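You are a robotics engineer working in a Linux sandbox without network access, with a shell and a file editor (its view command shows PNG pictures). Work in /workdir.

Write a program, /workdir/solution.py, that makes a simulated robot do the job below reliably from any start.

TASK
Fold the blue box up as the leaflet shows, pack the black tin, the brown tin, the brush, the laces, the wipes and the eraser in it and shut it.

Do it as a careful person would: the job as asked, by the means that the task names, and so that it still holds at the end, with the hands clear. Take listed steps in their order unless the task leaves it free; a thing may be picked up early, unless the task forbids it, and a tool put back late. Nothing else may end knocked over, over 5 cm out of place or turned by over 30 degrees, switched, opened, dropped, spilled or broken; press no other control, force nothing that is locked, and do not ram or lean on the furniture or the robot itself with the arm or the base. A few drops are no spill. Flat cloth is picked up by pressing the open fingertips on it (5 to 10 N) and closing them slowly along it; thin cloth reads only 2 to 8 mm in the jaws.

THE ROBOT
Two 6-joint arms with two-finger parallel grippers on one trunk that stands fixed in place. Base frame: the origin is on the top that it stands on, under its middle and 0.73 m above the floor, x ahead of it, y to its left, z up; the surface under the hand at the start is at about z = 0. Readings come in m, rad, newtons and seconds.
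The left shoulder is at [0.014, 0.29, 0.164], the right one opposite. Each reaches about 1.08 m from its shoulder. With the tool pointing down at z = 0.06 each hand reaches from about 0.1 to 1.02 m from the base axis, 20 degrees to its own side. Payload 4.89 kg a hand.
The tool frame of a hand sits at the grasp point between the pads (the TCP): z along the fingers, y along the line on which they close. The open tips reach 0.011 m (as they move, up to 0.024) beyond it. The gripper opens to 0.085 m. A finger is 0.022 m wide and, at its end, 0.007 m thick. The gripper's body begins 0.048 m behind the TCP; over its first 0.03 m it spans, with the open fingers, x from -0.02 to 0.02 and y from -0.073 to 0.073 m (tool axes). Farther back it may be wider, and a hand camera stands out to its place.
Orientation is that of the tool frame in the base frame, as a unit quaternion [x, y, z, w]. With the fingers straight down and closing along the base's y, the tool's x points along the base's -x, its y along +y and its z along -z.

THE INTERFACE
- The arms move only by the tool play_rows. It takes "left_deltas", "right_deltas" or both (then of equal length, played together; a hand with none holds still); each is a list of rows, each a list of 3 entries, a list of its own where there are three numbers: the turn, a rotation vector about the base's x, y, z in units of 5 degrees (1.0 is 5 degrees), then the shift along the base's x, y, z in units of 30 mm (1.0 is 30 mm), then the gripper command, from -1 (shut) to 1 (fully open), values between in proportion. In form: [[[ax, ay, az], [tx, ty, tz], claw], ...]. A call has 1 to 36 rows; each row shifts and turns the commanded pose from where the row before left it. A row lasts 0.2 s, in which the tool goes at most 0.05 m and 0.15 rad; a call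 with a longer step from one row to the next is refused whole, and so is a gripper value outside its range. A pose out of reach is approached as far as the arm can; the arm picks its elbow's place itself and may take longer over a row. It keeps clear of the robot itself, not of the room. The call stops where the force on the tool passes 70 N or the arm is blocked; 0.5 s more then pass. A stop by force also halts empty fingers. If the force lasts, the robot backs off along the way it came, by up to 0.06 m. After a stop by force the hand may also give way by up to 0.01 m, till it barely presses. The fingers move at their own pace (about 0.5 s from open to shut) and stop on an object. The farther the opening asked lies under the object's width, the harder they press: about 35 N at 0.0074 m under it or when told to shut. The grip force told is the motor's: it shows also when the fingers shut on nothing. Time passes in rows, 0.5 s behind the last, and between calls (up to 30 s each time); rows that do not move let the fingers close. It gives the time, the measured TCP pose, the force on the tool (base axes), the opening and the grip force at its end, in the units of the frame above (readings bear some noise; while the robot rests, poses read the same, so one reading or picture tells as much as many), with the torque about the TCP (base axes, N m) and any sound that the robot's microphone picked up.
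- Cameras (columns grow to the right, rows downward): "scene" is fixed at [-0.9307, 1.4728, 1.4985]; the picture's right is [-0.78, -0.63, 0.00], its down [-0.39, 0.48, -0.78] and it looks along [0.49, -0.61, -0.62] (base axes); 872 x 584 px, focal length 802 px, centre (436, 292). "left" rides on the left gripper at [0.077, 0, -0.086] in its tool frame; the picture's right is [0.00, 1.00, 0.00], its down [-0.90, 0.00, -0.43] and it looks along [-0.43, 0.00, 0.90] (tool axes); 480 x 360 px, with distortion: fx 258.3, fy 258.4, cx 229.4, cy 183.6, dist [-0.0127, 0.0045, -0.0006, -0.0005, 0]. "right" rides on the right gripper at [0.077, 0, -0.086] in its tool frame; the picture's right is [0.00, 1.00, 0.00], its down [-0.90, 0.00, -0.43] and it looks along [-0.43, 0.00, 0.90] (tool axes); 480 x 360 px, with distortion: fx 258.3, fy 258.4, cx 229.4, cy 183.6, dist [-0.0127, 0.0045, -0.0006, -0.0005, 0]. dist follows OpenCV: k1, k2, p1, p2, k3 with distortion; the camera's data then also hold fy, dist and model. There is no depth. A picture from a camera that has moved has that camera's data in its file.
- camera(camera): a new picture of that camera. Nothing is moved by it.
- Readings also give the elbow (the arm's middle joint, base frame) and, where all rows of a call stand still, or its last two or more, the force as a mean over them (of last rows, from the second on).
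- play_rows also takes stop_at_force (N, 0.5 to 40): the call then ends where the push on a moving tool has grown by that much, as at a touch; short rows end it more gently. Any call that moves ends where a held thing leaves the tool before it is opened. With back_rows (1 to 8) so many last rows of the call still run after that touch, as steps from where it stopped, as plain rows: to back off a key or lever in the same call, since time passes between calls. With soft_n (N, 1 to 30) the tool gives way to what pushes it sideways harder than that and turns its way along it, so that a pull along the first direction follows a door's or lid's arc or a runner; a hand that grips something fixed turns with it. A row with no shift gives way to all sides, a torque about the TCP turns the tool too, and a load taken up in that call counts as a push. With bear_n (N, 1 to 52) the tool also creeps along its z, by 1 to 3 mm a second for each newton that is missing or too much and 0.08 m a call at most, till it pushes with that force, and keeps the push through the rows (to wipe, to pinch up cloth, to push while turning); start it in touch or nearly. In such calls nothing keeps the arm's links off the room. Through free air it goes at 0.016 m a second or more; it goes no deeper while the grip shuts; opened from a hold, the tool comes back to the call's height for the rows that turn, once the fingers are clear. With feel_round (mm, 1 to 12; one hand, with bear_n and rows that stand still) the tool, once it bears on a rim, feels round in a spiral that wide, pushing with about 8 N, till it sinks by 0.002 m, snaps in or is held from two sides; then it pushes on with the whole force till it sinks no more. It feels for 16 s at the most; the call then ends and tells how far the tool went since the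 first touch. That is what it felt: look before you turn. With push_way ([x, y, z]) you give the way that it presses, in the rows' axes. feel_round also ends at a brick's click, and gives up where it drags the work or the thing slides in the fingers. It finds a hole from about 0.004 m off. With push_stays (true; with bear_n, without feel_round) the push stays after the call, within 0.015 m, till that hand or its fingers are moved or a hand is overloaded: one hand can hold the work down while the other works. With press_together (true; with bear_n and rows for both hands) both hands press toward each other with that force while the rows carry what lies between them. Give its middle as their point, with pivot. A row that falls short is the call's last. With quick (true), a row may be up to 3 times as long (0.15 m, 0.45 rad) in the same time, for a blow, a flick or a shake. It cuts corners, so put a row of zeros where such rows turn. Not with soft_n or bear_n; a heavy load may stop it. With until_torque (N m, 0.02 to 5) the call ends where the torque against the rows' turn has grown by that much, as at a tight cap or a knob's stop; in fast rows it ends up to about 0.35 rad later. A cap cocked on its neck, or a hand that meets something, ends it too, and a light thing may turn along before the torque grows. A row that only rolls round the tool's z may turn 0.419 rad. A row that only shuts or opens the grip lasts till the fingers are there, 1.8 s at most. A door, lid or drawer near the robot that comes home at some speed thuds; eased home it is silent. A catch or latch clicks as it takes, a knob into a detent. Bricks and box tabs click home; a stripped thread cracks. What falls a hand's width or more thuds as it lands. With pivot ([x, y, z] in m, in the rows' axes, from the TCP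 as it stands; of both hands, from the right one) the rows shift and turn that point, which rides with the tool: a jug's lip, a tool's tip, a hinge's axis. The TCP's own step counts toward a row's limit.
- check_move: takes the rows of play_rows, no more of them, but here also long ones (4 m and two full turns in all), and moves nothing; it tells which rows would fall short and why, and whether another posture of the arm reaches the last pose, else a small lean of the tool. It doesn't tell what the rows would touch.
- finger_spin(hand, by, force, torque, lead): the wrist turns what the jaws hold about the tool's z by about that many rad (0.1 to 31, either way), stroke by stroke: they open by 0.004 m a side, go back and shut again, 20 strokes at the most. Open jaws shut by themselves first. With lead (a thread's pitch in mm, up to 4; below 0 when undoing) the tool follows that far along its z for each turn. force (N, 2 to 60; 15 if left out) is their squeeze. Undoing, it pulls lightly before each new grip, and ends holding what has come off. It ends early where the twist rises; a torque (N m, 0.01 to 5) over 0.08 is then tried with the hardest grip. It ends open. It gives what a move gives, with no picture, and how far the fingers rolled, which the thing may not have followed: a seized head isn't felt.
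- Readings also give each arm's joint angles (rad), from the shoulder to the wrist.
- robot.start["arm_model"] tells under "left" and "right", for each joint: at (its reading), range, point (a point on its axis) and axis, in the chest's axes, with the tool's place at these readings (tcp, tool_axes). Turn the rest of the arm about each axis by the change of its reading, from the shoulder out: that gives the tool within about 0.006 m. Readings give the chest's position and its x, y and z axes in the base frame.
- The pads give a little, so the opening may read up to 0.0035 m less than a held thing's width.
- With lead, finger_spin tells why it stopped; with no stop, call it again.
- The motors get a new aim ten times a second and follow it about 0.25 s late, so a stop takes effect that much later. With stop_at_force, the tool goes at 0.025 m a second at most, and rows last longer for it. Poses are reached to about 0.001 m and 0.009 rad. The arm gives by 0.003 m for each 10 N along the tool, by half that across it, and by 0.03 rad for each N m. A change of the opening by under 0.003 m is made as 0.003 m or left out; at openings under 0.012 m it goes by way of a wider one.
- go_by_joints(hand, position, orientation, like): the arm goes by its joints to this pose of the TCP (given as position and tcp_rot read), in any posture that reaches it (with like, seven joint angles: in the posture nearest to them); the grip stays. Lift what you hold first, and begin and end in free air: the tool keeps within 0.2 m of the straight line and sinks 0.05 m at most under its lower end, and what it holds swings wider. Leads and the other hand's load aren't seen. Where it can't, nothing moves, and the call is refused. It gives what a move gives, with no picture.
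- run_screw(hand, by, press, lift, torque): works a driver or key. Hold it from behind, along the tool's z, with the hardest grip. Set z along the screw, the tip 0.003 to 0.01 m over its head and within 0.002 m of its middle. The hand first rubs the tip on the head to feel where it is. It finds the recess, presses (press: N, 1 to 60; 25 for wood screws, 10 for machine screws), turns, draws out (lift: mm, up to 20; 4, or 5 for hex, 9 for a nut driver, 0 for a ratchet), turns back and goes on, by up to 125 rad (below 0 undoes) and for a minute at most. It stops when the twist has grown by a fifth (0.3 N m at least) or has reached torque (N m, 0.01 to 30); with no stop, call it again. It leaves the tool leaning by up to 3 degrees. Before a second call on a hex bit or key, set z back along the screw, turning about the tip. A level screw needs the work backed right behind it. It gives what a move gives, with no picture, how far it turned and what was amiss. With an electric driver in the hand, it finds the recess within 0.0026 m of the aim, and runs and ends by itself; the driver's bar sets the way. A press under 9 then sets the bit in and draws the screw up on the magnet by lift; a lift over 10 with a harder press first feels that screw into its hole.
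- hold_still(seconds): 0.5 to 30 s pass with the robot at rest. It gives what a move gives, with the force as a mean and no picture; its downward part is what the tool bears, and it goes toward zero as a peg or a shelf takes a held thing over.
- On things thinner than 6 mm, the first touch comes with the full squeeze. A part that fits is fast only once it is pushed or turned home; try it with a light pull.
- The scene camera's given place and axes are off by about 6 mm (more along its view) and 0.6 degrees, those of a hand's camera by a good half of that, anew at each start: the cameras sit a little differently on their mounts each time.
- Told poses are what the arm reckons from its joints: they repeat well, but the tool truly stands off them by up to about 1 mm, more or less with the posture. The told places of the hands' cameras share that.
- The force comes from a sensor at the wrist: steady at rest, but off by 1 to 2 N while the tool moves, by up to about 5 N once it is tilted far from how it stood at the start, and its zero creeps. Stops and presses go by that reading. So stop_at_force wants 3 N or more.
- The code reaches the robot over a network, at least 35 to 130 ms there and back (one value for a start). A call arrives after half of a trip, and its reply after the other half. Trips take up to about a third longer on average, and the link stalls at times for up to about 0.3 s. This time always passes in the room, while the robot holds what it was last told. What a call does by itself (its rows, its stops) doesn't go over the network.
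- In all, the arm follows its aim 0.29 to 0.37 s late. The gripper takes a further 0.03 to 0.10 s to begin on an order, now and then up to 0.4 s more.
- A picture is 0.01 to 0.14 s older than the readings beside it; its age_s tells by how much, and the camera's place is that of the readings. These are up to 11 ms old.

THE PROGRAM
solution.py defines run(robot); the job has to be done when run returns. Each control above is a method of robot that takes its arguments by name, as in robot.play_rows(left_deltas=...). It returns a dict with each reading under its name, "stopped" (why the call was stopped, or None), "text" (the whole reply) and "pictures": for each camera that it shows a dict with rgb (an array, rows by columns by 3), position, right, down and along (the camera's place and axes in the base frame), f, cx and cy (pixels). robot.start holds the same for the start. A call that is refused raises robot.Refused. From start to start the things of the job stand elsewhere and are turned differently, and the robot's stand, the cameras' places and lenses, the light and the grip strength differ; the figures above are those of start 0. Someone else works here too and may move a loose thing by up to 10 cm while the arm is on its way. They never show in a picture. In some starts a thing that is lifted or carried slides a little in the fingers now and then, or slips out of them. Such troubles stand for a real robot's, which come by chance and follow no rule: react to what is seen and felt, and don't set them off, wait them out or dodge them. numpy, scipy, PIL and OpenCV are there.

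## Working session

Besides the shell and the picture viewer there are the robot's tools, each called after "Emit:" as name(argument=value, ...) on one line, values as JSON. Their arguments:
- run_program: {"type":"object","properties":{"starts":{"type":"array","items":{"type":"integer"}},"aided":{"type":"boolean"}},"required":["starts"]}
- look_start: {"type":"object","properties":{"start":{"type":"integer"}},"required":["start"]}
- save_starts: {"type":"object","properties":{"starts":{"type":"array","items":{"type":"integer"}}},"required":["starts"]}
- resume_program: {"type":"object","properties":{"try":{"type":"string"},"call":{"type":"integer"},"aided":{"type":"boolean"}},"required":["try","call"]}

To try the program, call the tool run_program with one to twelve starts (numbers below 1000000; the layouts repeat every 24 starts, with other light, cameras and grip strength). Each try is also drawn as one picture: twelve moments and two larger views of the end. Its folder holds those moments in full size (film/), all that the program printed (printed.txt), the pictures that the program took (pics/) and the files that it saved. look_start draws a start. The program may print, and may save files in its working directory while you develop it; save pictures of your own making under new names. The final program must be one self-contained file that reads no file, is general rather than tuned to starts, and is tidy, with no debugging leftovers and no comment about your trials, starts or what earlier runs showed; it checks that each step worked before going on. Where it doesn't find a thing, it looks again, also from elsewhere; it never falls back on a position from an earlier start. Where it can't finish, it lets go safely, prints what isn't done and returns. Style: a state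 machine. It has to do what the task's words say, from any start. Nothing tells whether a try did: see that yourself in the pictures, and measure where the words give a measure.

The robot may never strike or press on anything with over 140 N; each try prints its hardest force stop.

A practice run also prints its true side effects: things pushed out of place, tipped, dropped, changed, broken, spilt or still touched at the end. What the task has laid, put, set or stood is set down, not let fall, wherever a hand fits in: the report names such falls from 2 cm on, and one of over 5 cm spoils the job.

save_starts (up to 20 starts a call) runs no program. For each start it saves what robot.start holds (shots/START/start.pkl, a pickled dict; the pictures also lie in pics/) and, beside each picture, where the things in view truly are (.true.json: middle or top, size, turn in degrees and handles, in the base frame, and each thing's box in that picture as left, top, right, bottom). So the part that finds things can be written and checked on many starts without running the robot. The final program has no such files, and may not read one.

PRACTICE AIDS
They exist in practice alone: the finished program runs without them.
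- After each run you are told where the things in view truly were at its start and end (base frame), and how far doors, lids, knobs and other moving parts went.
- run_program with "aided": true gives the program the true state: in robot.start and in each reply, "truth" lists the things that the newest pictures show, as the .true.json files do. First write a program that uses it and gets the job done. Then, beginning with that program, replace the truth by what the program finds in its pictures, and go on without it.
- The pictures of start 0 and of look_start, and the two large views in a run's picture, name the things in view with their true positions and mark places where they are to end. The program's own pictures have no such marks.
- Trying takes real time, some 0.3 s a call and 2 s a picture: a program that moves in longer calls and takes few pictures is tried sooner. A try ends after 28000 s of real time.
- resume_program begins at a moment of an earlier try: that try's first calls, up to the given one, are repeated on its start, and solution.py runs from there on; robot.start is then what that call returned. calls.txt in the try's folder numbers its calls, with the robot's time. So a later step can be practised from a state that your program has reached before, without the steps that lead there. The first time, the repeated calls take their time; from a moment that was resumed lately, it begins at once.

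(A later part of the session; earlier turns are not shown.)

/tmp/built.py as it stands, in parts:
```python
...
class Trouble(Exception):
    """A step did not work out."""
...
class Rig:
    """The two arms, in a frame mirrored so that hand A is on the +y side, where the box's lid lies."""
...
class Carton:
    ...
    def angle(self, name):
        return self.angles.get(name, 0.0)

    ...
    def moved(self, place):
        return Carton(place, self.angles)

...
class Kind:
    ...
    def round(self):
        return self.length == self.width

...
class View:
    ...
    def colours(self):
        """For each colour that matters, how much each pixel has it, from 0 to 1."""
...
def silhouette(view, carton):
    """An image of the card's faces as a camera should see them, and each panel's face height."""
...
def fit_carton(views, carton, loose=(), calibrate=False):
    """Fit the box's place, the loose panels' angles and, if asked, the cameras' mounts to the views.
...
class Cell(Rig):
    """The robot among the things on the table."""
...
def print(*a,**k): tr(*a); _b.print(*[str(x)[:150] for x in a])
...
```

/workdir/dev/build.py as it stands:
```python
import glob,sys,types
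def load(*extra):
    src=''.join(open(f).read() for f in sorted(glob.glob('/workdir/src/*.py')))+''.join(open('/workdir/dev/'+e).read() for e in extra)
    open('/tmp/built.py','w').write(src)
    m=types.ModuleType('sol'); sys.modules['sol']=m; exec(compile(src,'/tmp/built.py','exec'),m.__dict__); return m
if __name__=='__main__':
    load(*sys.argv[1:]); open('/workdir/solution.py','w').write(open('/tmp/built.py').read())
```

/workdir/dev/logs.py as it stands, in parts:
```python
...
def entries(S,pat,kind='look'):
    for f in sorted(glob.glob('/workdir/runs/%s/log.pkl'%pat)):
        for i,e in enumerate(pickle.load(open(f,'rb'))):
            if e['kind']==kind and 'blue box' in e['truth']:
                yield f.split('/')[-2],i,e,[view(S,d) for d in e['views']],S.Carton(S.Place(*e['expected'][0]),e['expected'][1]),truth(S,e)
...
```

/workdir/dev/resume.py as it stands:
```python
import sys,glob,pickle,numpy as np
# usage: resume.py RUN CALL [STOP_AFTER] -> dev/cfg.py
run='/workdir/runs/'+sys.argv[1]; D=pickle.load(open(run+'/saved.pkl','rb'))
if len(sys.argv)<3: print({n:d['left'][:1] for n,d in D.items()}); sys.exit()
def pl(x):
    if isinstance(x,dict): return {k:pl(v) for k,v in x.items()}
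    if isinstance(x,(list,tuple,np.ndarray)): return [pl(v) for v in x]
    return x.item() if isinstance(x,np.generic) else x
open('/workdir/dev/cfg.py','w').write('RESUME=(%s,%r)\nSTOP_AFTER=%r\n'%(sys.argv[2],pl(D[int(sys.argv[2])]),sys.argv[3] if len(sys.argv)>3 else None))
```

Emit:
resume_program(try="073_start26", call=673, aided=true)

```text
start 26: the program ran to its end; ended at 1844 s after 307 calls; force stops 0; side effects: none; picture: runs/074_start26/film.png
truly, at the start (base frame, m): black tin middle [0.187, -0.179, 0.011], turned -166.0 degrees; brown tin middle [0.232, -0.334, 0.011], turned -106.0 degrees; brush middle [0.049, -0.154, 0.012], turned 82.0 degrees; laces middle [0.123, -0.073, 0.009], turned -4.0 degrees; wipes middle [0.337, -0.199, 0.01], turned 3.0 degrees; eraser middle [0.298, -0.104, 0.009], turned 123.0 degrees; finished boot middle [0.637, -0.46, 0.045], turned -82.0 degrees; leaflet middle [0.447, 0.245, 0.133], turned -89.0 degrees; blue box right side middle [0.314, 0.171, 0.002], turned to 0.0 degrees (shut 90.0, open 0.0)
truly, at the end (base frame, m): blue box middle [0.221, -0.082, 0.002], turned -1.0 degrees; black tin middle [0.158, -0.051, 0.014], turned -167.0 degrees; blue box inside top [0.221, -0.08, 0.003], turned -1.0 degrees; brown tin middle [0.26, -0.122, 0.014], turned -47.0 degrees; brush middle [0.182, -0.115, 0.015], turned -1.0 degrees; laces middle [0.258, -0.049, 0.012], turned 88.0 degrees; wipes middle [0.214, -0.042, 0.013], turned 89.0 degrees; eraser middle [0.296, -0.055, 0.012], turned -91.0 degrees; blue box wall top middle [0.219, -0.165, 0.055], turned to 77.6 degrees (shut 90.0, open 0.0); blue box right front ear middle [0.297, -0.167, 0.029], turned to 89.6 degrees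 (shut 90.0, open 0.0); blue box inner wall middle [0.219, -0.161, 0.03], turned to 101.5 degrees (shut 90.0, open 0.0); blue box front wall middle [0.219, -0.168, 0.028], turned to 89.6 degrees (shut 90.0, open 0.0); blue box lid flap middle [0.226, 0.187, 0.127], turned to 57.4 degrees (shut 90.0, open 0.0); blue box right side middle [0.328, -0.084, 0.028], turned to 88.9 degrees (shut 90.0, open 0.0); blue box left side middle [0.114, -0.08, 0.028], turned to 89.0 degrees (shut 90.0, open 0.0); blue box right back ear middle [0.3, 0.003, 0.029], turned to 84.3 degrees (shut 90.0, open 0.0)
truly, parts that move: blue box right side turns from 90 (shut) to 0 (open) degrees: 0 at the start, 0 to 134.6 on the way, 88.9 at the end; blue box inner wall turns from 90 (shut) to 0 (open) degrees: -0 at the start, -0 to 127.1 on the way, 101.5 at the end; blue box wall top turns from 90 (shut) to 0 (open) degrees: -0 at the start, -2.7 to 93 on the way, 77.6 at the end; blue box front wall turns from 90 (shut) to 0 (open) degrees: -0 at the start, -0.2 to 90.7 on the way, 89.6 at the end; blue box left side turns from 90 (shut) to 0 (open) degrees: 0 at the start, 0 to 134.1 on the way, 89 at the end; blue box left front ear turns from 90 (shut) to 0 (open) degrees: -0 at the start, -0.2 to 149.5 on the way, 89.6 at the end; blue box back wall turns from 90 (shut) to 0 (open) degrees: -0 at the start, -1.4 to 9.4 on the way, 6.8 at the end; blue box left back ear turns from 90 (shut) to 0 (open) degrees: 0 at the start, -0.1 to 149.5 on the way, 88.4 at the end
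check (lid): the fold has not stayed
fold (lid): sabotage after raise
fold (lid): sabotage before tuck
check (lid): the fold has not stayed
check (lid): the fold has not stayed
check (lid): the fold has not stayed
fold (lid): the box seems to have moved
Not done: lid
```

```bash
cd /workdir && grep -vE "travel| \? " runs/074_start26/trace.txt | sed -E 's/ d\([^)]*\)//g; s/A\*\([^)]*\) F\([^)]*\) w[0-9.]+//' | cut -c1-200 | head -75
```

```text
[673 t1246] plan 
[673 t1246] fold lid
    glance apart 1.7
   680 pinch 1 B(258 -173 75.0 y-1 l0 w30) F(0 -0 0) w30.4 
   681 pinch 3 B(258 -173 35.0 y-1 l0 w30) F(-0 -1 0) w30.4 
   682 pinch 3 B(258 -173 34.6 y-1 l0 w7) F(-1 -2 0) w9.7 IW:90 
   683 raise_bac 4 A(286 24 35.0 y-1 l0 w0) F(-1 -0 -1) w0.0 RW:94 
   684 raise_bac 6 A(286 9 80.0 y-1 l0 w0) F(0 0 -1) w0.0 
   685 raise_bac 6 A(154 26 35.0 y-1 l0 w0) F(-0 1 -1) w0.0 LW:94 
   686 raise_bac 6 A(154 11 80.0 y-1 l0 w0) F(-0 0 -1) w0.0 
   687 raise_bac 8 A(222 214 150.0 y-1 l0 w70) F(-0 -0 -1) w70.6 FLAP:57 
   688 pinch 3 A(222 214 66.5 y-1 l0 w70) F(-0 0 -1) w70.6 
   689 pinch 3 A(222 214 26.5 y-1 l0 w70) F(-1 0 -1) w70.6 
   690 pinch 3 A(222 214 18.9 y-1 l0 w0) F(1 -1 4) w2.7 FLAP:90 
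   691 raise_bac 16 A(220 37 230.7 y-1 l40 w0) F(1 -0 -4) w2.7 FW:90 FLAP:40 LID:63 box 220 -84 16 
   692 raise_bac  
   693 raise_bac 6 A(221 134 174.4 y-1 l40 w0) F(1 -4 -3) w2.7 WT:87 IW:93 FLAP:75 LID:38 box 220 -87 8 
   694 raise_bac 3 A(221 129 180.3 y-1 l40 w70) F(1 -2 -1) w69.8 FW:90 FLAP:58 LID:22 box 220 -89 2 
   695 raise_bac 1 A(221 104 210.9 y-1 l40 w70) F(0 -2 -1) w69.8 RBE:80 
   696 shut_lid 12 A(222 235 75.0 y-1 l6 w0) F(-0 0 -1) w0.0 
   697 shut_lid 16 A(220 -1 202.5 y-1 l6 w0) F(-0 0 -1) w0.0 
   698 shut_lid 8 A(219 -76 183.7 y-1 l24 w0) F(-1 2 -2) w0.0 
   699 shut_lid 3 B(258 -173 35.0 y-1 l0 w30) F(-0 -1 0) w30.0 WT:85 
   700 shut_lid 14 B(217 -215 85.0 y89 l8 w0) F(0 -1 1) w0.0 
   701 shut_lid 8 A(218 -142 107.0 y-1 l33 w0) F(-2 2 -2) w0.0 
   702 shut_lid 16 A(219 -68 76.3 y-1 l33 w75) F(-2 2 -2) w74.9 BW:1 
   703 shut_lid 16 B(218 -163 60.0 y89 l8 w0) F(-0 -2 0) w0.0 
   704 shut_lid 9 A(219 -68 62.3 y-1 l33 w75) F(-2 2 -2) w74.9 B(218 -168 60.0 y89 l8 w0) F(-0 -1 1) w0.0 
   705 shut_lid 8 B(218 -200 110.0 y89 l8 w0) F(-1 -1 0) w0.0 
   706 shut_lid 3 B(218 -134 85.0 y89 l8 w0) F(-0 -1 1) w0.0 
   707 shut_lid 10 B(218 -134 56.0 y89 l8 w0) F(-0 -1 1) w0.0 
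   708 shut_lid  
   709 shut_lid 2 A(219 -24 129.4 y-1 l33 w75) F(-2 2 -2) w74.9 B(218 -134 130.0 y89 l8 w0) F(-1 -1 0) w0.0 
    look 219,-89,-0.9 err(-0.8 0.4 0.1) | -1.0 0 BW:1.3 FW:89.5 IW:93.8 LBE:88.3 LFE:89.6 LW:93.5 LS:89.3 LID:22 FLAP:57.3 RBE:79.9 RW:94.3 RS:89.2 WT:85.4
    angle lid -2.0
check (lid): the fold has not stayed
[719 t1342] recover lid
   720 let_go_al  
    look 219,-89,-0.9 err(-0.7 0.2 0.1) | -1.0 0 BW:1.3 FW:89.5 IW:93.8 LBE:88.3 LFE:89.6 LW:93.5 LS:89.3 LID:22 FLAP:57.3 RBE:79.9 RW:94.3 RS:89.2 WT:85.4
[730 t1357] plan lid
[730 t1357] fold lid
    glance apart 1.7
   737 pinch 1 B(258 -172 75.0 y-1 l0 w30) F(-0 -1 -0) w30.0 
   738 pinch 3 B(258 -172 35.0 y-1 l0 w30) F(-0 -1 0) w30.0 
   739 pinch 3 B(258 -172 34.6 y-1 l0 w7) F(-0 -1 0) w9.7 IW:95 
   740 raise_bac 4 A(287 25 35.0 y-1 l0 w0) F(-0 0 -1) w0.0 
   741 raise_bac 15 A(287 10 80.0 y-1 l0 w0) F(-0 1 -1) w0.0 RBE:84 
   742 raise_bac 6 A(155 27 35.0 y-1 l0 w0) F(-1 0 -1) w0.0 
   743 raise_bac 15 A(155 12 80.0 y-1 l0 w0) F(-1 0 -1) w0.0 
   744 raise_bac 8 A(224 215 150.0 y-1 l0 w70) F(-0 0 -1) w71.0 
   745 pinch 3 A(224 215 66.5 y-1 l0 w70) F(-1 0 -1) w71.0 
   746 pinch 3 A(224 215 26.5 y-1 l0 w70) F(-0 -0 -0) w71.0 LID:11 
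   747 pinch 3 A(224 215 18.9 y-1 l0 w0) F(0 -3 -0) w2.7 FLAP:84 LID:6 box 220 -87 2 
   748 raise_bac 16 A(221 38 230.7 y-1 l40 w0) F(2 -1 -4) w2.7 FW:90 FLAP:39 LID:48 box 220 -83 16 
   749 raise_bac   
   750 raise_bac 6 A(223 135 174.4 y-1 l40 w0) F(1 -3 -3) w2.7 WT:83 IW:97 FLAP:72 LID:31 box 220 -86 7 
   751 raise_bac 3 A(223 130 180.3 y-1 l40 w70) F(1 -2 -1) w70.6 FW:90 FLAP:58 LID:20 box 220 -88 2 
   752 raise_bac 1 A(222 105 210.9 y-1 l40 w70) F(1 -2 -1) w70.6 
fold (lid): sabotage after raise
[752 t1404] recover lid
   753 let_go_al  
   754 let_go_al 3 B(258 -173 39.5 y-1 l0 w60) F(-1 -1 -0) w60.5 WT:81 
   755 let_go_al 7 B(258 -173 140.0 y-1 l0 w60) F(-0 -1 -1) w60.5 
    look 220,-87,-0.9 err(0.1 0.9 0.1) | -1.0 0 BW:9.3 FW:89.5 IW:97.8 LBE:88.5 LFE:89.6 LW:93.5 LS:89.2 LID:19.5 FLAP:57.5 RBE:84.2 RW:94.2 RS:89.1 WT:81.4
    angle lid -2.0
    look 220,-87,-0.8 err(-0.4 0.7 0.2) | -1.0 0 BW:9.3 FW:89.5 IW:97.8 LBE:88.5 LFE:89.6 LW:93.5 LS:89.2 LID:19.5 FLAP:57.5 RBE:84.2 RW:94.2 RS:89.1 WT:81.4
[775 t1438] plan lid
[775 t1438] fold lid
    glance apart 1.7
   782 pinch 1 B(258 -171 75.0 y-1 l0 w30) F(-0 -2 0) w30.0 RFE:90 
   783 pinch 3 B(258 -171 35.0 y-1 l0 w30) F(-0 -1 0) w30.0 
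   784 pinch 3 B(258 -171 34.6 y-1 l0 w7) F(-0 -1 -0) w9.7 IW:99 
   785 raise_bac 4 A(287 27 35.0 y-1 l0 w0) F(-0 0 -1) w0.0 
   786 raise_bac 15 A(287 12 80.0 y-1 l0 w0) F(-1 0 -1) w0.0 
   787 raise_bac 6 A(155 29 35.0 y-1 l0 w0) F(-0 0 -1) w0.0 
```

```bash
cd /workdir && grep -vE "travel| \? " runs/074_start26/trace.txt | sed -E 's/ d\([^)]*\)//g; s/A\*\([^)]*\) F\([^)]*\) w[0-9.]+//' | cut -c1-200 | tail -n +76 | grep -E "look|angle|raise_bac 16|BW|BE|\[" | head -40; ls runs/074_start26/pics | head -30; ls runs/074_start26/film
```

```text
   793 raise_bac 16 A(221 39 230.7 y-1 l40 w0) F(1 -1 -4) w2.7 FW:90 FLAP:40 LID:44 box 220 -81 15 
[804 t1508] recover lid
    look 220,-85,-1.0 err(-1.1 0.9 -0.0) | -1.0 0 BW:9.2 FW:89.6 IW:99.4 LBE:88.6 LFE:89.6 LW:93.4 LS:89.1 LID:33.3 FLAP:57.5 RBE:84.3 RFE:89.6 RW:94.2 RS:89 WT:79.7
    angle lid 4.0
    look 220,-85,-1.1 err(-1.1 0.6 -0.1) | -1.0 0 BW:9.2 FW:89.6 IW:99.4 LBE:88.6 LFE:89.6 LW:93.4 LS:89.1 LID:33.3 FLAP:57.5 RBE:84.3 RFE:89.6 RW:94.2 RS:89 WT:79.7
[827 t1540] plan lid
[827 t1540] fold lid
   845 raise_bac 16 A(222 41 230.7 y-1 l40 w0) F(1 -0 -4) w2.7 FW:90 FLAP:39 LID:47 box 221 -80 16 
   856 shut_lid 16 A(220 -63 76.3 y-1 l33 w75) F(-2 2 -2) w74.9 BW:7 
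    look 223,-84,-1.4 err(1.6 1.1 -0.4) | -1.0 0 BW:6.9 FW:89.6 IW:100.3 LBE:88.6 LFE:89.6 LW:93.4 LS:89 LID:25.7 FLAP:57.3 RBE:84.3 RFE:89.6 RW:94.2 RS:88.9 WT:78.7
    angle lid -4.0
[873 t1644] recover lid
    look 224,-84,-1.5 err(2.5 1.0 -0.5) | -1.0 0 BW:6.9 FW:89.6 IW:100.3 LBE:88.6 LFE:89.6 LW:93.4 LS:89 LID:25.7 FLAP:57.3 RBE:84.3 RFE:89.6 RW:94.2 RS:88.9 WT:78.7
[884 t1660] plan lid
[884 t1660] fold lid
    look 223,-82,-1.3 err(2.0 0.6 -0.3) | -1.0 0 BW:6.8 FW:89.6 IW:100.9 LBE:88.5 LFE:89.6 LW:93.4 LS:89 LID:28 FLAP:57.4 RBE:84.3 RFE:89.6 RW:94.2 RS:88.9 WT:78.1
    angle lid -4.0
[917 t1730] recover lid
    look 224,-82,-1.3 err(3.1 1.0 -0.3) | -1.0 0 BW:6.8 FW:89.6 IW:100.9 LBE:88.5 LFE:89.6 LW:93.4 LS:89 LID:28 FLAP:57.4 RBE:84.3 RFE:89.6 RW:94.2 RS:88.9 WT:78.1
[928 t1745] plan lid
[928 t1745] fold lid
    look 222,-81,-1.2 err(1.1 1.1 -0.2) | -1.0 0 BW:6.8 FW:89.6 IW:101.5 LBE:88.4 LFE:89.6 LW:93.4 LS:89 LID:29.8 FLAP:57.4 RBE:84.3 RFE:89.6 RW:94.2 RS:88.9 WT:77.6
    angle lid -4.0
[961 t1815] recover lid
    look 223,-81,-1.2 err(1.9 1.0 -0.2) | -1.0 0 BW:6.8 FW:89.6 IW:101.5 LBE:88.4 LFE:89.6 LW:93.4 LS:89 LID:29.8 FLAP:57.4 RBE:84.3 RFE:89.6 RW:94.2 RS:88.9 WT:77.6
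[972 t1830] plan lid
[972 t1830] fold lid
[978 t1840] give_up lid
1022_left.json
1022_left.png
1027_right.json
1027_right.png
1033_left.json
1033_left.png
1038_right.json
1038_right.png
1043_left.json
1043_left.png
1044_right.json
1044_right.png
732_right.json
732_right.png
737_right.json
737_right.png
738_left.json
738_left.png
774_left.json
774_left.png
779_right.json
779_right.png
785_left.json
785_left.png
790_right.json
790_right.png
795_right.json
795_right.png
796_left.json
796_left.png
00_0s.png
01_48s.png
02_118s.png
03_172s.png
04_272s.png
05_430s.png
06_664s.png
07_864s.png
08_1064s.png
09_1244s.png
10_1537s.png
11_1844s.png
```

```bash
cd /workdir; python dev/resume.py 073_start41 637 && cat > dev/x1.py <<'E'

_rbw=raise_back_wall
def raise_back_wall(rig,box):
    _rbw(rig,box)
    if not isinstance(rig,Rehearsal) and rig.room.retry==0: raise Trouble('sabotage after raise')
_go=Rig.go
def go(self,**k):
    w=k.get('B')
    if self.room.retry==1 and isinstance(w,list) and len(w)==4 and k.get('step')==0.005: raise Trouble('sabotage before tuck')
    return _go(self,**k)
Cell.go=go
E
python dev/build.py dbg.py log.py cfg.py x1.py
```

```text
(no output)
```

Emit:
resume_program(try="073_start41", call=637, aided=true)

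```text
start 41: the program ran to its end; ended at 1542 s after 231 calls; force stops 0; side effects: none; picture: runs/075_start41/film.png
truly, at the start (base frame, m): blue box middle [0.169, 0.181, 0.002], turned 12.0 degrees; black tin middle [0.013, -0.116, 0.011], turned -105.0 degrees; blue box inside top [0.168, 0.183, 0.003], turned 12.0 degrees; brown tin middle [0.187, -0.377, 0.011], turned -171.0 degrees; brush middle [0.122, -0.193, 0.012], turned 174.0 degrees; laces middle [0.146, -0.29, 0.009], turned 12.0 degrees; wipes middle [0.295, -0.131, 0.01], turned 137.0 degrees; eraser middle [0.418, -0.186, 0.009], turned -140.0 degrees; leaflet middle [0.56, 0.1, 0.133], turned -84.0 degrees; blue box right front ear middle [0.323, 0.1, 0.002], turned to -0.0 degrees (shut 90.0, open 0.0); leaflet middle [0.644, -0.88, 0.133], turned -90.0 degrees; blue box inner wall middle [0.206, 0.013, 0.002], turned to -0.0 degrees (shut 90.0, open 0.0); blue box wall top middle [0.199, 0.041, 0.002], turned to -0.0 degrees (shut 90.0, open 0.0); blue box front wall middle [0.193, 0.071, 0.002], turned to -0.0 degrees (shut 90.0, open 0.0); blue box right side middle [0.299, 0.21, 0.002], turned to 0.0 degrees (shut 90.0, open 0.0)
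truly, at the end (base frame, m): blue box middle [0.223, -0.196, 0.002], turned 1.0 degrees; black tin middle [0.159, -0.168, 0.014], turned -104.0 degrees; blue box inside top [0.223, -0.195, 0.003], turned 1.0 degrees; brown tin middle [0.262, -0.232, 0.014], turned -79.0 degrees; brush middle [0.185, -0.231, 0.015], turned -178.0 degrees; laces middle [0.258, -0.162, 0.012], turned 90.0 degrees; wipes middle [0.212, -0.158, 0.013], turned -88.0 degrees; eraser middle [0.295, -0.165, 0.012], turned -89.0 degrees; blue box wall top middle [0.225, -0.28, 0.055], turned to 85.3 degrees (shut 90.0, open 0.0); blue box inner wall middle [0.225, -0.276, 0.029], turned to 93.9 degrees (shut 90.0, open 0.0); blue box front wall middle [0.225, -0.283, 0.028], turned to 89.5 degrees (shut 90.0, open 0.0); blue box right side middle [0.33, -0.194, 0.028], turned to 89.3 degrees (shut 90.0, open 0.0); blue box right back ear middle [0.298, -0.109, 0.028], turned to 86.4 degrees (shut 90.0, open 0.0); blue box right lid wing middle [0.32, -0.052, 0.108], turned to 92.4 degrees (shut 90.0, open 0.0); blue box left side middle [0.116, -0.199, 0.028], turned to 89.2 degrees (shut 90.0, open 0.0); blue box lid flap middle [0.219, -0.027, 0.192], turned to 61.1 degrees (shut 90.0, open 0.0)
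truly, parts that move: blue box right front ear turns from 90 (shut) to 0 (open) degrees: -0 at the start, -0.5 to 144.3 on the way, 89.6 at the end; blue box inner wall turns from 90 (shut) to 0 (open) degrees: -0 at the start, -0.3 to 126 on the way, 93.9 at the end; blue box wall top turns from 90 (shut) to 0 (open) degrees: -0 at the start, -0 to 93.9 on the way, 85.3 at the end; blue box front wall turns from 90 (shut) to 0 (open) degrees: -0 at the start, -0 to 90.5 on the way, 89.5 at the end; blue box right side turns from 90 (shut) to 0 (open) degrees: 0 at the start, 0 to 134.4 on the way, 89.3 at the end; blue box right back ear turns from 90 (shut) to 0 (open) degrees: 0 at the start, -0.4 to 145.7 on the way, 86.4 at the end; blue box left side turns from 90 (shut) to 0 (open) degrees: 0 at the start, 0 to 132.9 on the way, 89.2 at the end; blue box left front ear turns from 90 (shut) to 0 (open) degrees: -0 at the start, -0 to 147.2 on the way, 89.6 at the end
fold (lid): sabotage after raise
fold (lid): sabotage before tuck
check (lid): the fold has not stayed
fold (lid): the box seems to have moved
fold (lid): the card is not in the fingers
fold (lid): the box seems to have moved
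The box is folded, packed and shut.
```

```bash
cd /workdir && grep -vE "travel| \? " runs/075_start41/trace.txt | sed -E 's/ d\([^)]*\)//g; s/A\*\([^)]*\) F\([^)]*\) w[0-9.]+//; s/(LFE|RFE|LS|RS|LW|RW|IW):[0-9.]+ ?//g' | cut -c1-170 | sed -n '7,200p'
```

```text
   647 raise_bac 4 A(285 24 35.0 y-0 l0 w0) F(0 -1 1) w0.0 
   648 raise_bac 15 A(285 9 80.0 y-0 l0 w0) F(1 -0 0) w0.0 
   649 raise_bac 6 A(153 25 35.0 y-0 l0 w0) F(1 -1 1) w0.0 
   650 raise_bac 15 A(153 10 80.0 y-0 l0 w0) F(1 -0 1) w0.0 
   651 raise_bac 8 A(220 213 150.0 y-0 l0 w70) F(1 -0 1) w69.9 FLAP:58 
   652 pinch 3 A(220 213 66.5 y-0 l0 w70) F(0 -0 1) w69.9 
   653 pinch 3 A(220 213 26.5 y-0 l0 w70) F(0 -1 2) w69.9 
   654 pinch 3 A(220 213 18.9 y-0 l0 w0) F(0 -1 5) w2.9 FLAP:89 
   655 raise_bac 16 A(219 36 230.7 y-0 l40 w0) F(-1 -1 -2) w3.2 FLAP:51 LID:11 box 220 -90 5 
   656 raise_bac  
   657 raise_bac 6 A(220 133 174.4 y-0 l40 w0) F(0 -4 -1) w3.2 WT:91 FLAP:81 LID:4 box 220 -90 2 
   658 raise_bac 3 A(220 129 180.3 y-0 l40 w70) F(0 -2 0) w70.5 FLAP:58 LID:-1 
   659 raise_bac 1 A(220 103 210.9 y-0 l40 w70) F(-1 -2 -1) w70.5 
fold (lid): sabotage after raise
[659 t1188] recover lid
   660 let_go_al  
   661 let_go_al 3 B(257 -174 40.0 y-0 l0 w60) F(0 1 0) w59.3 WT:89 
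   662 let_go_al 7 B(257 -174 140.0 y-0 l0 w60) F(1 -0 0) w59.3 
    look 220,-90,-0.5 err(0.2 -0.4 -0.5) | 0.0 0 BW:22.6 FW:89.5 LBE:88.2 LID:-1.1 FLAP:58.1 RBE:86.4 WT:89.3
    angle lid 14.0
    look 219,-90,-0.3 err(-1.3 -0.2 -0.3) | 0.0 0 BW:22.6 FW:89.5 LBE:88.2 LID:-1.1 FLAP:58.1 RBE:86.4 WT:89.3
[682 t1221] plan lid
[682 t1221] fold lid
    glance apart 1.7
   689 pinch 1 B(258 -173 75.0 y-0 l0 w30) F(1 0 0) w30.0 
   690 pinch 3 B(258 -173 35.0 y-0 l0 w30) F(0 0 1) w30.0 
   691 pinch 3 B(258 -173 34.6 y-0 l0 w7) F(0 0 1) w9.7 
   692 raise_bac 4 A(285 24 35.0 y-0 l0 w0) F(1 0 1) w0.0 
   693 raise_bac 15 A(285 9 80.0 y-0 l0 w0) F(1 -0 0) w0.0 
   694 raise_bac 6 A(153 25 35.0 y-0 l0 w0) F(1 0 2) w0.0 
   695 raise_bac 15 A(153 10 80.0 y-0 l0 w0) F(1 0 0) w0.0 
   696 raise_bac 8 A(220 214 150.0 y-0 l0 w70) F(1 -0 1) w70.5 
   697 pinch 3 A(220 214 66.5 y-0 l0 w70) F(1 -0 2) w70.5 
   698 pinch 3 A(220 214 26.5 y-0 l0 w70) F(1 -1 2) w70.5 LID:-4 
   699 pinch 3 A(220 214 18.9 y-0 l0 w0) F(1 -0 2) w3.2 FLAP:86 
   700 raise_bac 16 A(219 36 230.7 y-0 l40 w0) F(0 -1 -2) w3.2 FW:90 FLAP:48 LID:8 box 219 -87 9 
   701 raise_bac  
   702 raise_bac 6 A(220 134 174.4 y-0 l40 w0) F(0 -4 -1) w2.9 FW:90 FLAP:77 LID:5 box 219 -88 3 
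   703 raise_bac 3 A(220 129 180.3 y-0 l40 w70) F(-0 -2 0) w70.5 FLAP:58 LID:-1 
   704 raise_bac 1 A(220 103 210.9 y-0 l40 w70) F(-0 -1 0) w70.5 
   705 shut_lid 12 A(220 235 75.0 y-0 l6 w0) F(1 0 2) w0.0 
   706 shut_lid 16 A(219 -2 202.5 y-0 l6 w0) F(0 1 2) w0.0 LID:9 
   707 shut_lid 8 A(219 -76 183.7 y-0 l24 w0) F(2 3 2) w0.0 LID:29 box 219 -90 2 
   708 shut_lid 3 B(258 -173 35.0 y-0 l0 w30) F(0 0 0) w30.0 WT:87 
   709 shut_lid 14 B(218 -215 85.0 y90 l8 w0) F(1 0 0) w0.0 
   710 shut_lid 8 A(218 -142 107.0 y-0 l33 w0) F(1 2 3) w0.0 LID:69 box 219 -92 2 
   711 shut_lid 16 A(219 -68 76.3 y-0 l33 w75) F(0 -0 7) w77.5 RBE:89 BW:86 LBE:89 FLAP:54 LID:77 
fold (lid): sabotage before tuck
[711 t1289] recover lid
   712 let_go_al   
   713 let_go_al 3 A(218 -66 80.5 y-0 l33 w85) F(0 0 12) w82.5 LID:74 
   714 let_go_al 5 A(218 -49 140.0 y-0 l33 w85) F(1 2 2) w85.1 BW:72 LID:56 
   715 let_go_al 5 B(221 -217 140.0 y90 l9 w0) F(0 0 -0) w0.0 LBE:88 
    look 219,-91,-0.2 err(-0.4 -0.2 -0.2) | 0.0 0 BW:49 FW:89.5 LBE:88.3 LID:42.8 FLAP:55.9 RBE:86.6 WT:86.9
    angle lid 54.0
    look 217,-91,-0.1 err(-2.2 0.1 -0.1) | 0.0 0 BW:49 FW:89.5 LBE:88.3 LID:42.8 FLAP:55.9 RBE:86.6 WT:86.9
[735 t1324] plan lid
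[735 t1324] fold lid
    glance apart 2.9
   742 pinch 1 B(257 -174 75.0 y-0 l0 w30) F(0 0 1) w30.0 
   743 pinch 3 B(257 -174 35.0 y-0 l0 w30) F(1 0 1) w30.0 
   744 pinch 3 B(257 -174 34.6 y-0 l0 w7) F(1 0 1) w9.7 
   745 shut_lid 8 A(217 234 75.0 y-0 l12 w0) F(0 0 2) w0.0 
   746 shut_lid 17 A(217 -2 172.5 y-0 l12 w0) F(0 1 2) w0.0 LID:46 
   747 shut_lid 8 A(217 -62 157.7 y-0 l24 w0) F(1 2 2) w0.0 LID:56 
   748 shut_lid 3 B(257 -174 35.0 y-0 l0 w30) F(1 0 1) w30.0 WT:85 
   749 shut_lid 14 B(217 -216 85.0 y90 l13 w0) F(0 0 0) w0.0 
   750 shut_lid 8 A(217 -115 96.7 y-0 l33 w0) F(1 8 18) w0.0 B*(217 -216 85.0 y90 l13 w0) F(-1 -4 0) w0.0 BW:71 box 221 -181 1 
   751 shut_lid 13 A(217 -69 76.3 y-0 l33 w75) F(1 0 3) w74.9 RBE:88 BW:68 FLAP:59 LID:55 box 221 -186 2 
   752 shut_lid 17 B(217 -164 60.0 y90 l13 w0) F(-0 -1 4) w0.0 BW:34 FLAP:108 LID:78 
   753 shut_lid 9 A(217 -69 62.3 y-0 l33 w75) F(1 3 6) w76.4 B(217 -169 60.0 y90 l13 w0) F(0 0 4) w0.0 RBE:89 FLAP:104 
   754 shut_lid 8  B(217 -201 110.0 y90 l13 w0) F(0 0 -0) w0.0 RBE:87 BW:54 FLAP:61 LID:54 
   755 shut_lid 3 B(217 -135 85.0 y90 l13 w0) F(-0 -1 5) w0.0 BW:37 FLAP:91 LID:62 box 223 -196 2 
   756 shut_lid 10 B(217 -135 56.0 y90 l13 w0) F(0 -0 8) w0.0 RBE:89 BW:10 FLAP:96 LID:93 
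   757 shut_lid  B*(217 -135 56.0 y90 l13 w0) F(-0 -0 7) w0.0 LBE:90 
   758 shut_lid 2 A(217 -25 129.4 y-0 l33 w75) F(1 1 2) w74.9 B(217 -135 130.0 y90 l13 w0) F(0 -0 -0) w0.0 RBE:86 BW:28 LBE:88 FLAP:61 LID:52 
    look 219,-123,1.0 err(-4.1 72.8 0.0) | 1.0 0 BW:26.3 FW:89.5 LBE:88.3 LID:50.2 FLAP:60.8 RBE:86.4 WT:85.3
    angle lid 48.0
check (lid): the fold has not stayed
[768 t1392] recover lid
   769 let_go_al  
    look 217,-118,3.9 err(-6.4 77.8 2.9) | 1.0 0 BW:26.3 FW:89.5 LBE:88.3 LID:50.2 FLAP:60.8 RBE:86.4 WT:85.3
[779 t1407] plan lid
[779 t1407] fold lid
    glance apart 13.8
fold (lid): the box seems to have moved
[785 t1417] recover lid
   786 let_go_al  
   787 let_go_al 3 B(262 -199 140.0 y4 l0 w30) F(0 1 -0) w30.0 
    look 218,-119,1.3 err(-4.5 77.4 0.3) | 1.0 0 BW:22.4 FW:89.5 LBE:88.3 LID:51.3 FLAP:61.1 RBE:86.4 WT:85.3
    angle lid 50.0
    look 219,-119,1.8 err(-4.5 76.8 0.8) | 1.0 0 BW:22.4 FW:89.5 LBE:88.3 LID:51.3 FLAP:61.1 RBE:86.4 WT:85.3
[807 t1449] plan lid
[807 t1449] fold lid
    glance apart 9.7
   814 pinch 1 B(261 -201 75.0 y2 l0 w30) F(0 1 0) w30.0 
   815 pinch 3 B(261 -201 35.0 y2 l0 w30) F(0 0 1) w30.0 
   816 pinch 3 B(261 -201 34.6 y2 l0 w7) F(0 0 1) w8.0 
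fold (lid): the card is not in the fingers
[816 t1465] recover lid
   817 let_go_al  
   818 let_go_al 8 B(261 -201 140.0 y2 l1 w7) F(0 0 -0) w8.0 
    look 219,-121,1.2 err(-4.0 74.9 0.2) | 1.0 0 BW:21.8 FW:89.5 LBE:88.3 LID:51.2 FLAP:61.1 RBE:86.4 WT:85.3
    angle lid -4.0
    look 219,-112,1.3 err(-4.0 84.1 0.3) | 1.0 0 BW:21.8 FW:89.5 LBE:88.3 LID:51.2 FLAP:61.1 RBE:86.4 WT:85.3
[838 t1498] plan lid
[838 t1498] fold lid
    glance apart 15.1
fold (lid): the box seems to have moved
[844 t1507] recover lid
   845 let_go_al  
   846 let_go_al 3 B(261 -194 140.0 y2 l0 w30) F(0 1 0) w30.0 
    look 219,-125,1.2 err(-4.0 70.7 0.2) | 1.0 0 BW:21.4 FW:89.5 LBE:88.3 LID:51.1 FLAP:61.1 RBE:86.4 WT:85.3
    angle lid 88.0
    look 220,-108,1.1 err(-3.4 88.2 0.1) | 1.0 0 BW:21.4 FW:89.5 LBE:88.3 LID:51.1 FLAP:61.1 RBE:86.4 WT:85.3
[866 t1539] plan lid
[866 t1539] leave lid
The box is folded, packed and shut.
```

```bash
cd /workdir && for d in runs/07[23]_start*; do grep -A32 "fold lid" $d/trace.txt | awk '/shut_lid 3 B.*w30/{f=1} f&&/box [0-9]/{for(i=1;i<=NF;i++) if($i=="box") printf "%s:%s ",$3$4~/A/?"A"$3:"B"$3,$(i+2)} /pinch 1 B/{printf "[%.0f] ",$5+83}' ; echo -n "| "; done; echo; cat > /tmp/x6.py <<'E'
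import sys; sys.path.insert(0,'/workdir/dev')
import build,logs,numpy as np
S=build.load('dbg.py')
out={}
for run,i,e,views,exp,true in logs.entries(S,sys.argv[1]):
    c=exp.moved(true.place); f,share=S.fit_carton(views,c,[n for n in("far side","near side") if c.angle(n)>60])
    cov=sum((v.clear*S.silhouette(v,f)[0]*v.colours['blue']).sum() for v in views)/sum((v.clear*S.silhouette(v,f)[0]).sum() for v in views)
    out.setdefault(e['subject'],[]).append((share,cov))
for n,v in out.items():
    v=np.array(v); print(n,'share',np.round(np.sort(v[:,0])[[0,1,len(v)//2,-1]],2),'cover',np.round(np.sort(v[:,1])[[0,1,len(v)//2,-1]],2))
E
(OMP_NUM_THREADS=1 timeout 550 python /tmp/x6.py '073_*' > /tmp/o1.txt 2>&1 &); OMP_NUM_THREADS=1 timeout 550 python /tmp/x6.py '072_*' | grep lid; sleep 12; cat /tmp/o1.txt
```

```text
[-91] A8:-93 | [-91] A8:-94 | [-91] A8:-93 | | [-91] A8:-93 | [-91] A8:-95 | [-92] A8:-94 | [-90] A8:-92 | [-91] A8:-94 | [-91] A8:-94 | [-92] A8:-94 | [-91] A8:-94 A9:-92 | [-91] A8:-93 | [-92] A8:-95 | [-90] | [-90] A8:-93 | [-90] A8:-93 | [-91] A8:-92 | [-91] A8:-93 | [-91] A8:-97 A10:-95 | [-91] A8:-94 | [-91] A8:-93 | [-91] A8:-92 | [-91] A8:-92 | 
lid share [0.81 0.9  0.94 0.96] cover [0.74 0.76 0.79 0.84]
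far side share [0.93 0.97 1.   1.  ] cover [0.97 0.97 0.98 0.99]
near side share [0.85 0.92 0.99 1.  ] cover [0.97 0.97 0.97 0.98]
far back ear share [0.86 0.87 0.95 1.  ] cover [0.97 0.97 0.97 0.98]
far front ear share [0.81 0.88 0.93 0.96] cover [0.96 0.97 0.97 0.97]
near back ear share [0.81 0.86 0.89 0.92] cover [0.96 0.96 0.96 0.97]
near front ear share [0.78 0.84 0.88 0.89] cover [0.96 0.96 0.96 0.97]
inner wall share [0.74 0.76 0.82 0.97] cover [0.95 0.96 0.96 0.98]
front wall share [0.81 0.84 0.88 0.92] cover [0.95 0.95 0.95 0.96]
tabs share [0.8  0.85 0.9  0.92] cover [0.96 0.96 0.96 0.97]
far wing share [0.83 0.87 0.91 0.94] cover [0.96 0.96 0.96 0.97]
near wing share [0.77 0.77 0.83 0.86] cover [0.95 0.95 0.95 0.96]
flap share [0.76 0.82 0.84 0.9 ] cover [0.95 0.95 0.95 0.96]
brown tin share [0.81 1.   1.   1.  ] cover [0.91 0.98 0.98 0.98]
Traceback (most recent call last):
  File "/tmp/x6.py", line 10, in <module>
    v=np.array(v); print(n,'share',np.round(np.sort(v[:,0])[[0,1,len(v)//2,-1]],2),'cover',np.round(np.sort(v[:,1])[[0,1,len(v)//2,-1]],2))
                                            ~~~~~~~~~~~~~~~^^^^^^^^^^^^^^^^^^^^
IndexError: index 1 is out of bounds for axis 0 with size 1
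```

```bash
cd /workdir && wc -l src/*.py dev/*.py && cat src/g_job.py
```

```text
   297 src/a_rig.py
   173 src/b_things.py
   236 src/c_room.py
   738 src/d_plans.py
   460 src/e_sight.py
   264 src/f_cell.py
   156 src/g_job.py
    25 dev/b_arm_old.py
     7 dev/build.py
     2 dev/cfg.py
    25 dev/data.py
    54 dev/dbg.py
    16 dev/e1.py
    21 dev/e10.py
    26 dev/e11.py
    24 dev/e12.py
    33 dev/e13.py
    35 dev/e14.py
    21 dev/e15.py
    34 dev/e16.py
    54 dev/e17.py
     5 dev/e18.py
    11 dev/e19.py
    25 dev/e2.py
    17 dev/e20.py
    18 dev/e21.py
    13 dev/e22.py
    12 dev/e23.py
     5 dev/e24.py
    18 dev/e25.py
    19 dev/e26.py
    19 dev/e27.py
    20 dev/e28.py
    13 dev/e29.py
    20 dev/e3.py
    24 dev/e30.py
    19 dev/e31.py
    15 dev/e32.py
    26 dev/e33.py
    29 dev/e34.py
    13 dev/e35.py
    17 dev/e36.py
    20 dev/e37.py
    13 dev/e38.py
    15 dev/e39.py
    19 dev/e4.py
    44 dev/e40.py
    27 dev/e41.py
    31 dev/e42.py
    14 dev/e43.py
    33 dev/e44.py
    26 dev/e45.py
    22 dev/e5.py
    24 dev/e6.py
    24 dev/e7.py
    32 dev/e8.py
    16 dev/e9.py
     7 dev/ed.py
    84 dev/f1.py
    23 dev/fake.py
    29 dev/layouts.py
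    71 dev/lib.py
    35 dev/lib2.py
   108 dev/log.py
    27 dev/logs.py
    15 dev/mont.py
    20 dev/ortho.py
    40 dev/pack.py
     9 dev/resume.py
    24 dev/s1.py
    30 dev/s2.py
    38 dev/sim.py
    11 dev/x1.py
    42 dev/x2.py
    19 dev/x3.py
    15 dev/x4.py
    21 dev/x5.py
    38 dev/x6.py
  4125 total


# ---------------------------------------------------------------------------------------------
# The job.

State = Enum("State", "SURVEY FIND PLAN DECIDE PARK SLIDE FOLD CHECK PACK RECOVER LEAVE GIVE_UP DONE")
TRIES = 7


class Job:
    """The state machine. Each state is the method of its name, and gives the next state."""

    def __init__(self, robot):
        self.cell = Cell(robot)
        self.left = list(STEPS)
        self.course, self.sweep, self.far = {}, None, 0.0
        self.subject, self.failed = None, None
        self.failures, self.shifts = Counter(), Counter()

    def run(self):
        state = State.SURVEY
        while state is not State.DONE:
            try:
                state = getattr(self, state.name.lower())()
            except (Trouble, self.cell.robot.Refused) as trouble:
                print(f"{state.name.lower()} ({self.subject or 'start'}): {trouble}")
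                if isinstance(trouble, NoWay):
                    self.cell.room = self.cell.room.but(barred=(*self.cell.room.barred, *trouble.poses.items()))
                self.failed = state
                self.failures[self.subject] += 1
                self.turn_to(self.subject)
                if state is State.GIVE_UP:
                    return
                state = State.RECOVER if self.failures[self.subject] < TRIES else State.GIVE_UP

    def turn_to(self, subject):
        self.subject = subject
        self.cell.room = self.cell.room.but(retry=self.failures[subject])

    def survey(self):
        self.cell.survey()
        return State.FIND

    def find(self):
        """Look again for the items whose place is not known."""
        self.cell.search([name for name in KINDS if name not in self.cell.room.items])
        return State.PLAN

    def plan(self):
        room = self.cell.room
        self.course = itinerary(room, self.left)
        self.left = list(self.course)
        self.sweep = Sweep(room, self.course)
        self.far = self.far or table_reach(room)
        return State.DECIDE

    def decide(self):
        if not self.left:
            return State.LEAVE
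        self.turn_to(self.left[0])
        room, goal = self.cell.room, self.course[self.subject].place
        if in_the_way(room, self.sweep, self.course):
            return State.PARK
        if room.carton.place.apart(goal) > 0.012 and drags(room.carton, goal):
            return State.SLIDE
        return State.PACK if self.subject in KINDS else State.FOLD

    def park(self):
        """Set an item aside. One that cannot be grasped is pushed to where it can, or its neighbours make room."""
        cell, names = self.cell, in_the_way(self.cell.room, self.sweep, self.course)
        aside = partial(parking, sweep=self.sweep, course=self.course)
        for plan, act, candidates in ((aside, cell.carry, names), (nudging, cell.push, names),
                                      (partial(aside, crowded=names), cell.carry, neighbours(cell.room, names))):
            for name in candidates:
                self.turn_to(name)
                choice = self.shifts[name] < 2 * TRIES and plan(cell.room, name, self.far)
                if choice:
                    self.shifts[name] += 1
                    act(name, *choice)
                    return State.DECIDE
        self.turn_to(names[0])
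        cell.require(cell.room.fallen, "there is no way to set it aside")
        cell.room = cell.room.but(fallen=frozenset())
        return State.DECIDE

    def slide(self):
        cell, goal = self.cell, self.course[self.subject].place
        carton = cell.room.carton
        cell.perform(*choose(cell.room.but(carton=None), drags(carton, goal), carton.place))
        cell.see_box([carton.moved(goal)])
        cell.require(cell.room.carton.place.apart(goal) < 0.012, "the box did not follow")
        return State.DECIDE

    def fold(self):
        room = self.cell.room.without(*(name for name in KINDS if name not in self.left))
        self.cell.perform(*STEPS[self.subject].choice(room, room.carton))
        return State.CHECK

    def check(self):
        self.cell.require(self.is_folded(), "the fold has not stayed")
        return self.done()

    def is_folded(self):
        """Look whether the fold in hand stands, and note how the box is bent."""
        cell, angles = self.cell, STEPS[self.subject].angles
        before, panel = cell.room.carton, next(iter(angles))
        shapes = [before.bent(angles, part) for part in (1.0, 0.55, 0.1)]
        views = cell.see_box(shapes, panel)
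        shape = min((shape.moved(cell.room.carton.place) for shape in shapes), key=partial(mismatch, views))
        seen = panel_angle(views, shape, panel)
        if seen > angles[panel] - 11 - 2 * min(cell.room.retry, 2):
            return True
        cell.note_box(shape.bent({panel: max(seen, 0.0)}))
        return False

    def pack(self):
        cell, name = self.cell, self.subject
        if not is_packed(cell.room, name):
            choice = packing(cell.room, name)
            cell.require(choice, "the hand has no room")
            cell.carry(name, *choice)
        cell.require(is_packed(cell.room, name), "it lies askew")
        return self.done()

    def done(self):
        self.left.remove(self.subject)
        del self.course[self.subject]
        return State.DECIDE

    def recover(self):
        cell = self.cell
        cell.let_go_all()
        if not self.far:
            return State.SURVEY
        if self.failed is State.FOLD and self.is_folded():
            self.done()
        cell.see_box([cell.room.carton], height=0.4)
        cell.search([name for name in KINDS if name in self.left])
        if cell.room.retry >= TRIES - 2:
            cell.room = cell.room.but(fallen=frozenset())
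        return State.PLAN

    def leave(self):
        for hand in "BA":
            self.cell.step_aside(hand, [{other(hand): RESTS[other(hand)][0]}])
        print("The box is folded, packed and shut.")
        return State.DONE

    def give_up(self):
        print("Not done:", ", ".join(self.left) or "taking the hands clear")
        self.cell.let_go_all()
        return State.DONE


def run(robot):
    Job(robot).run()
```

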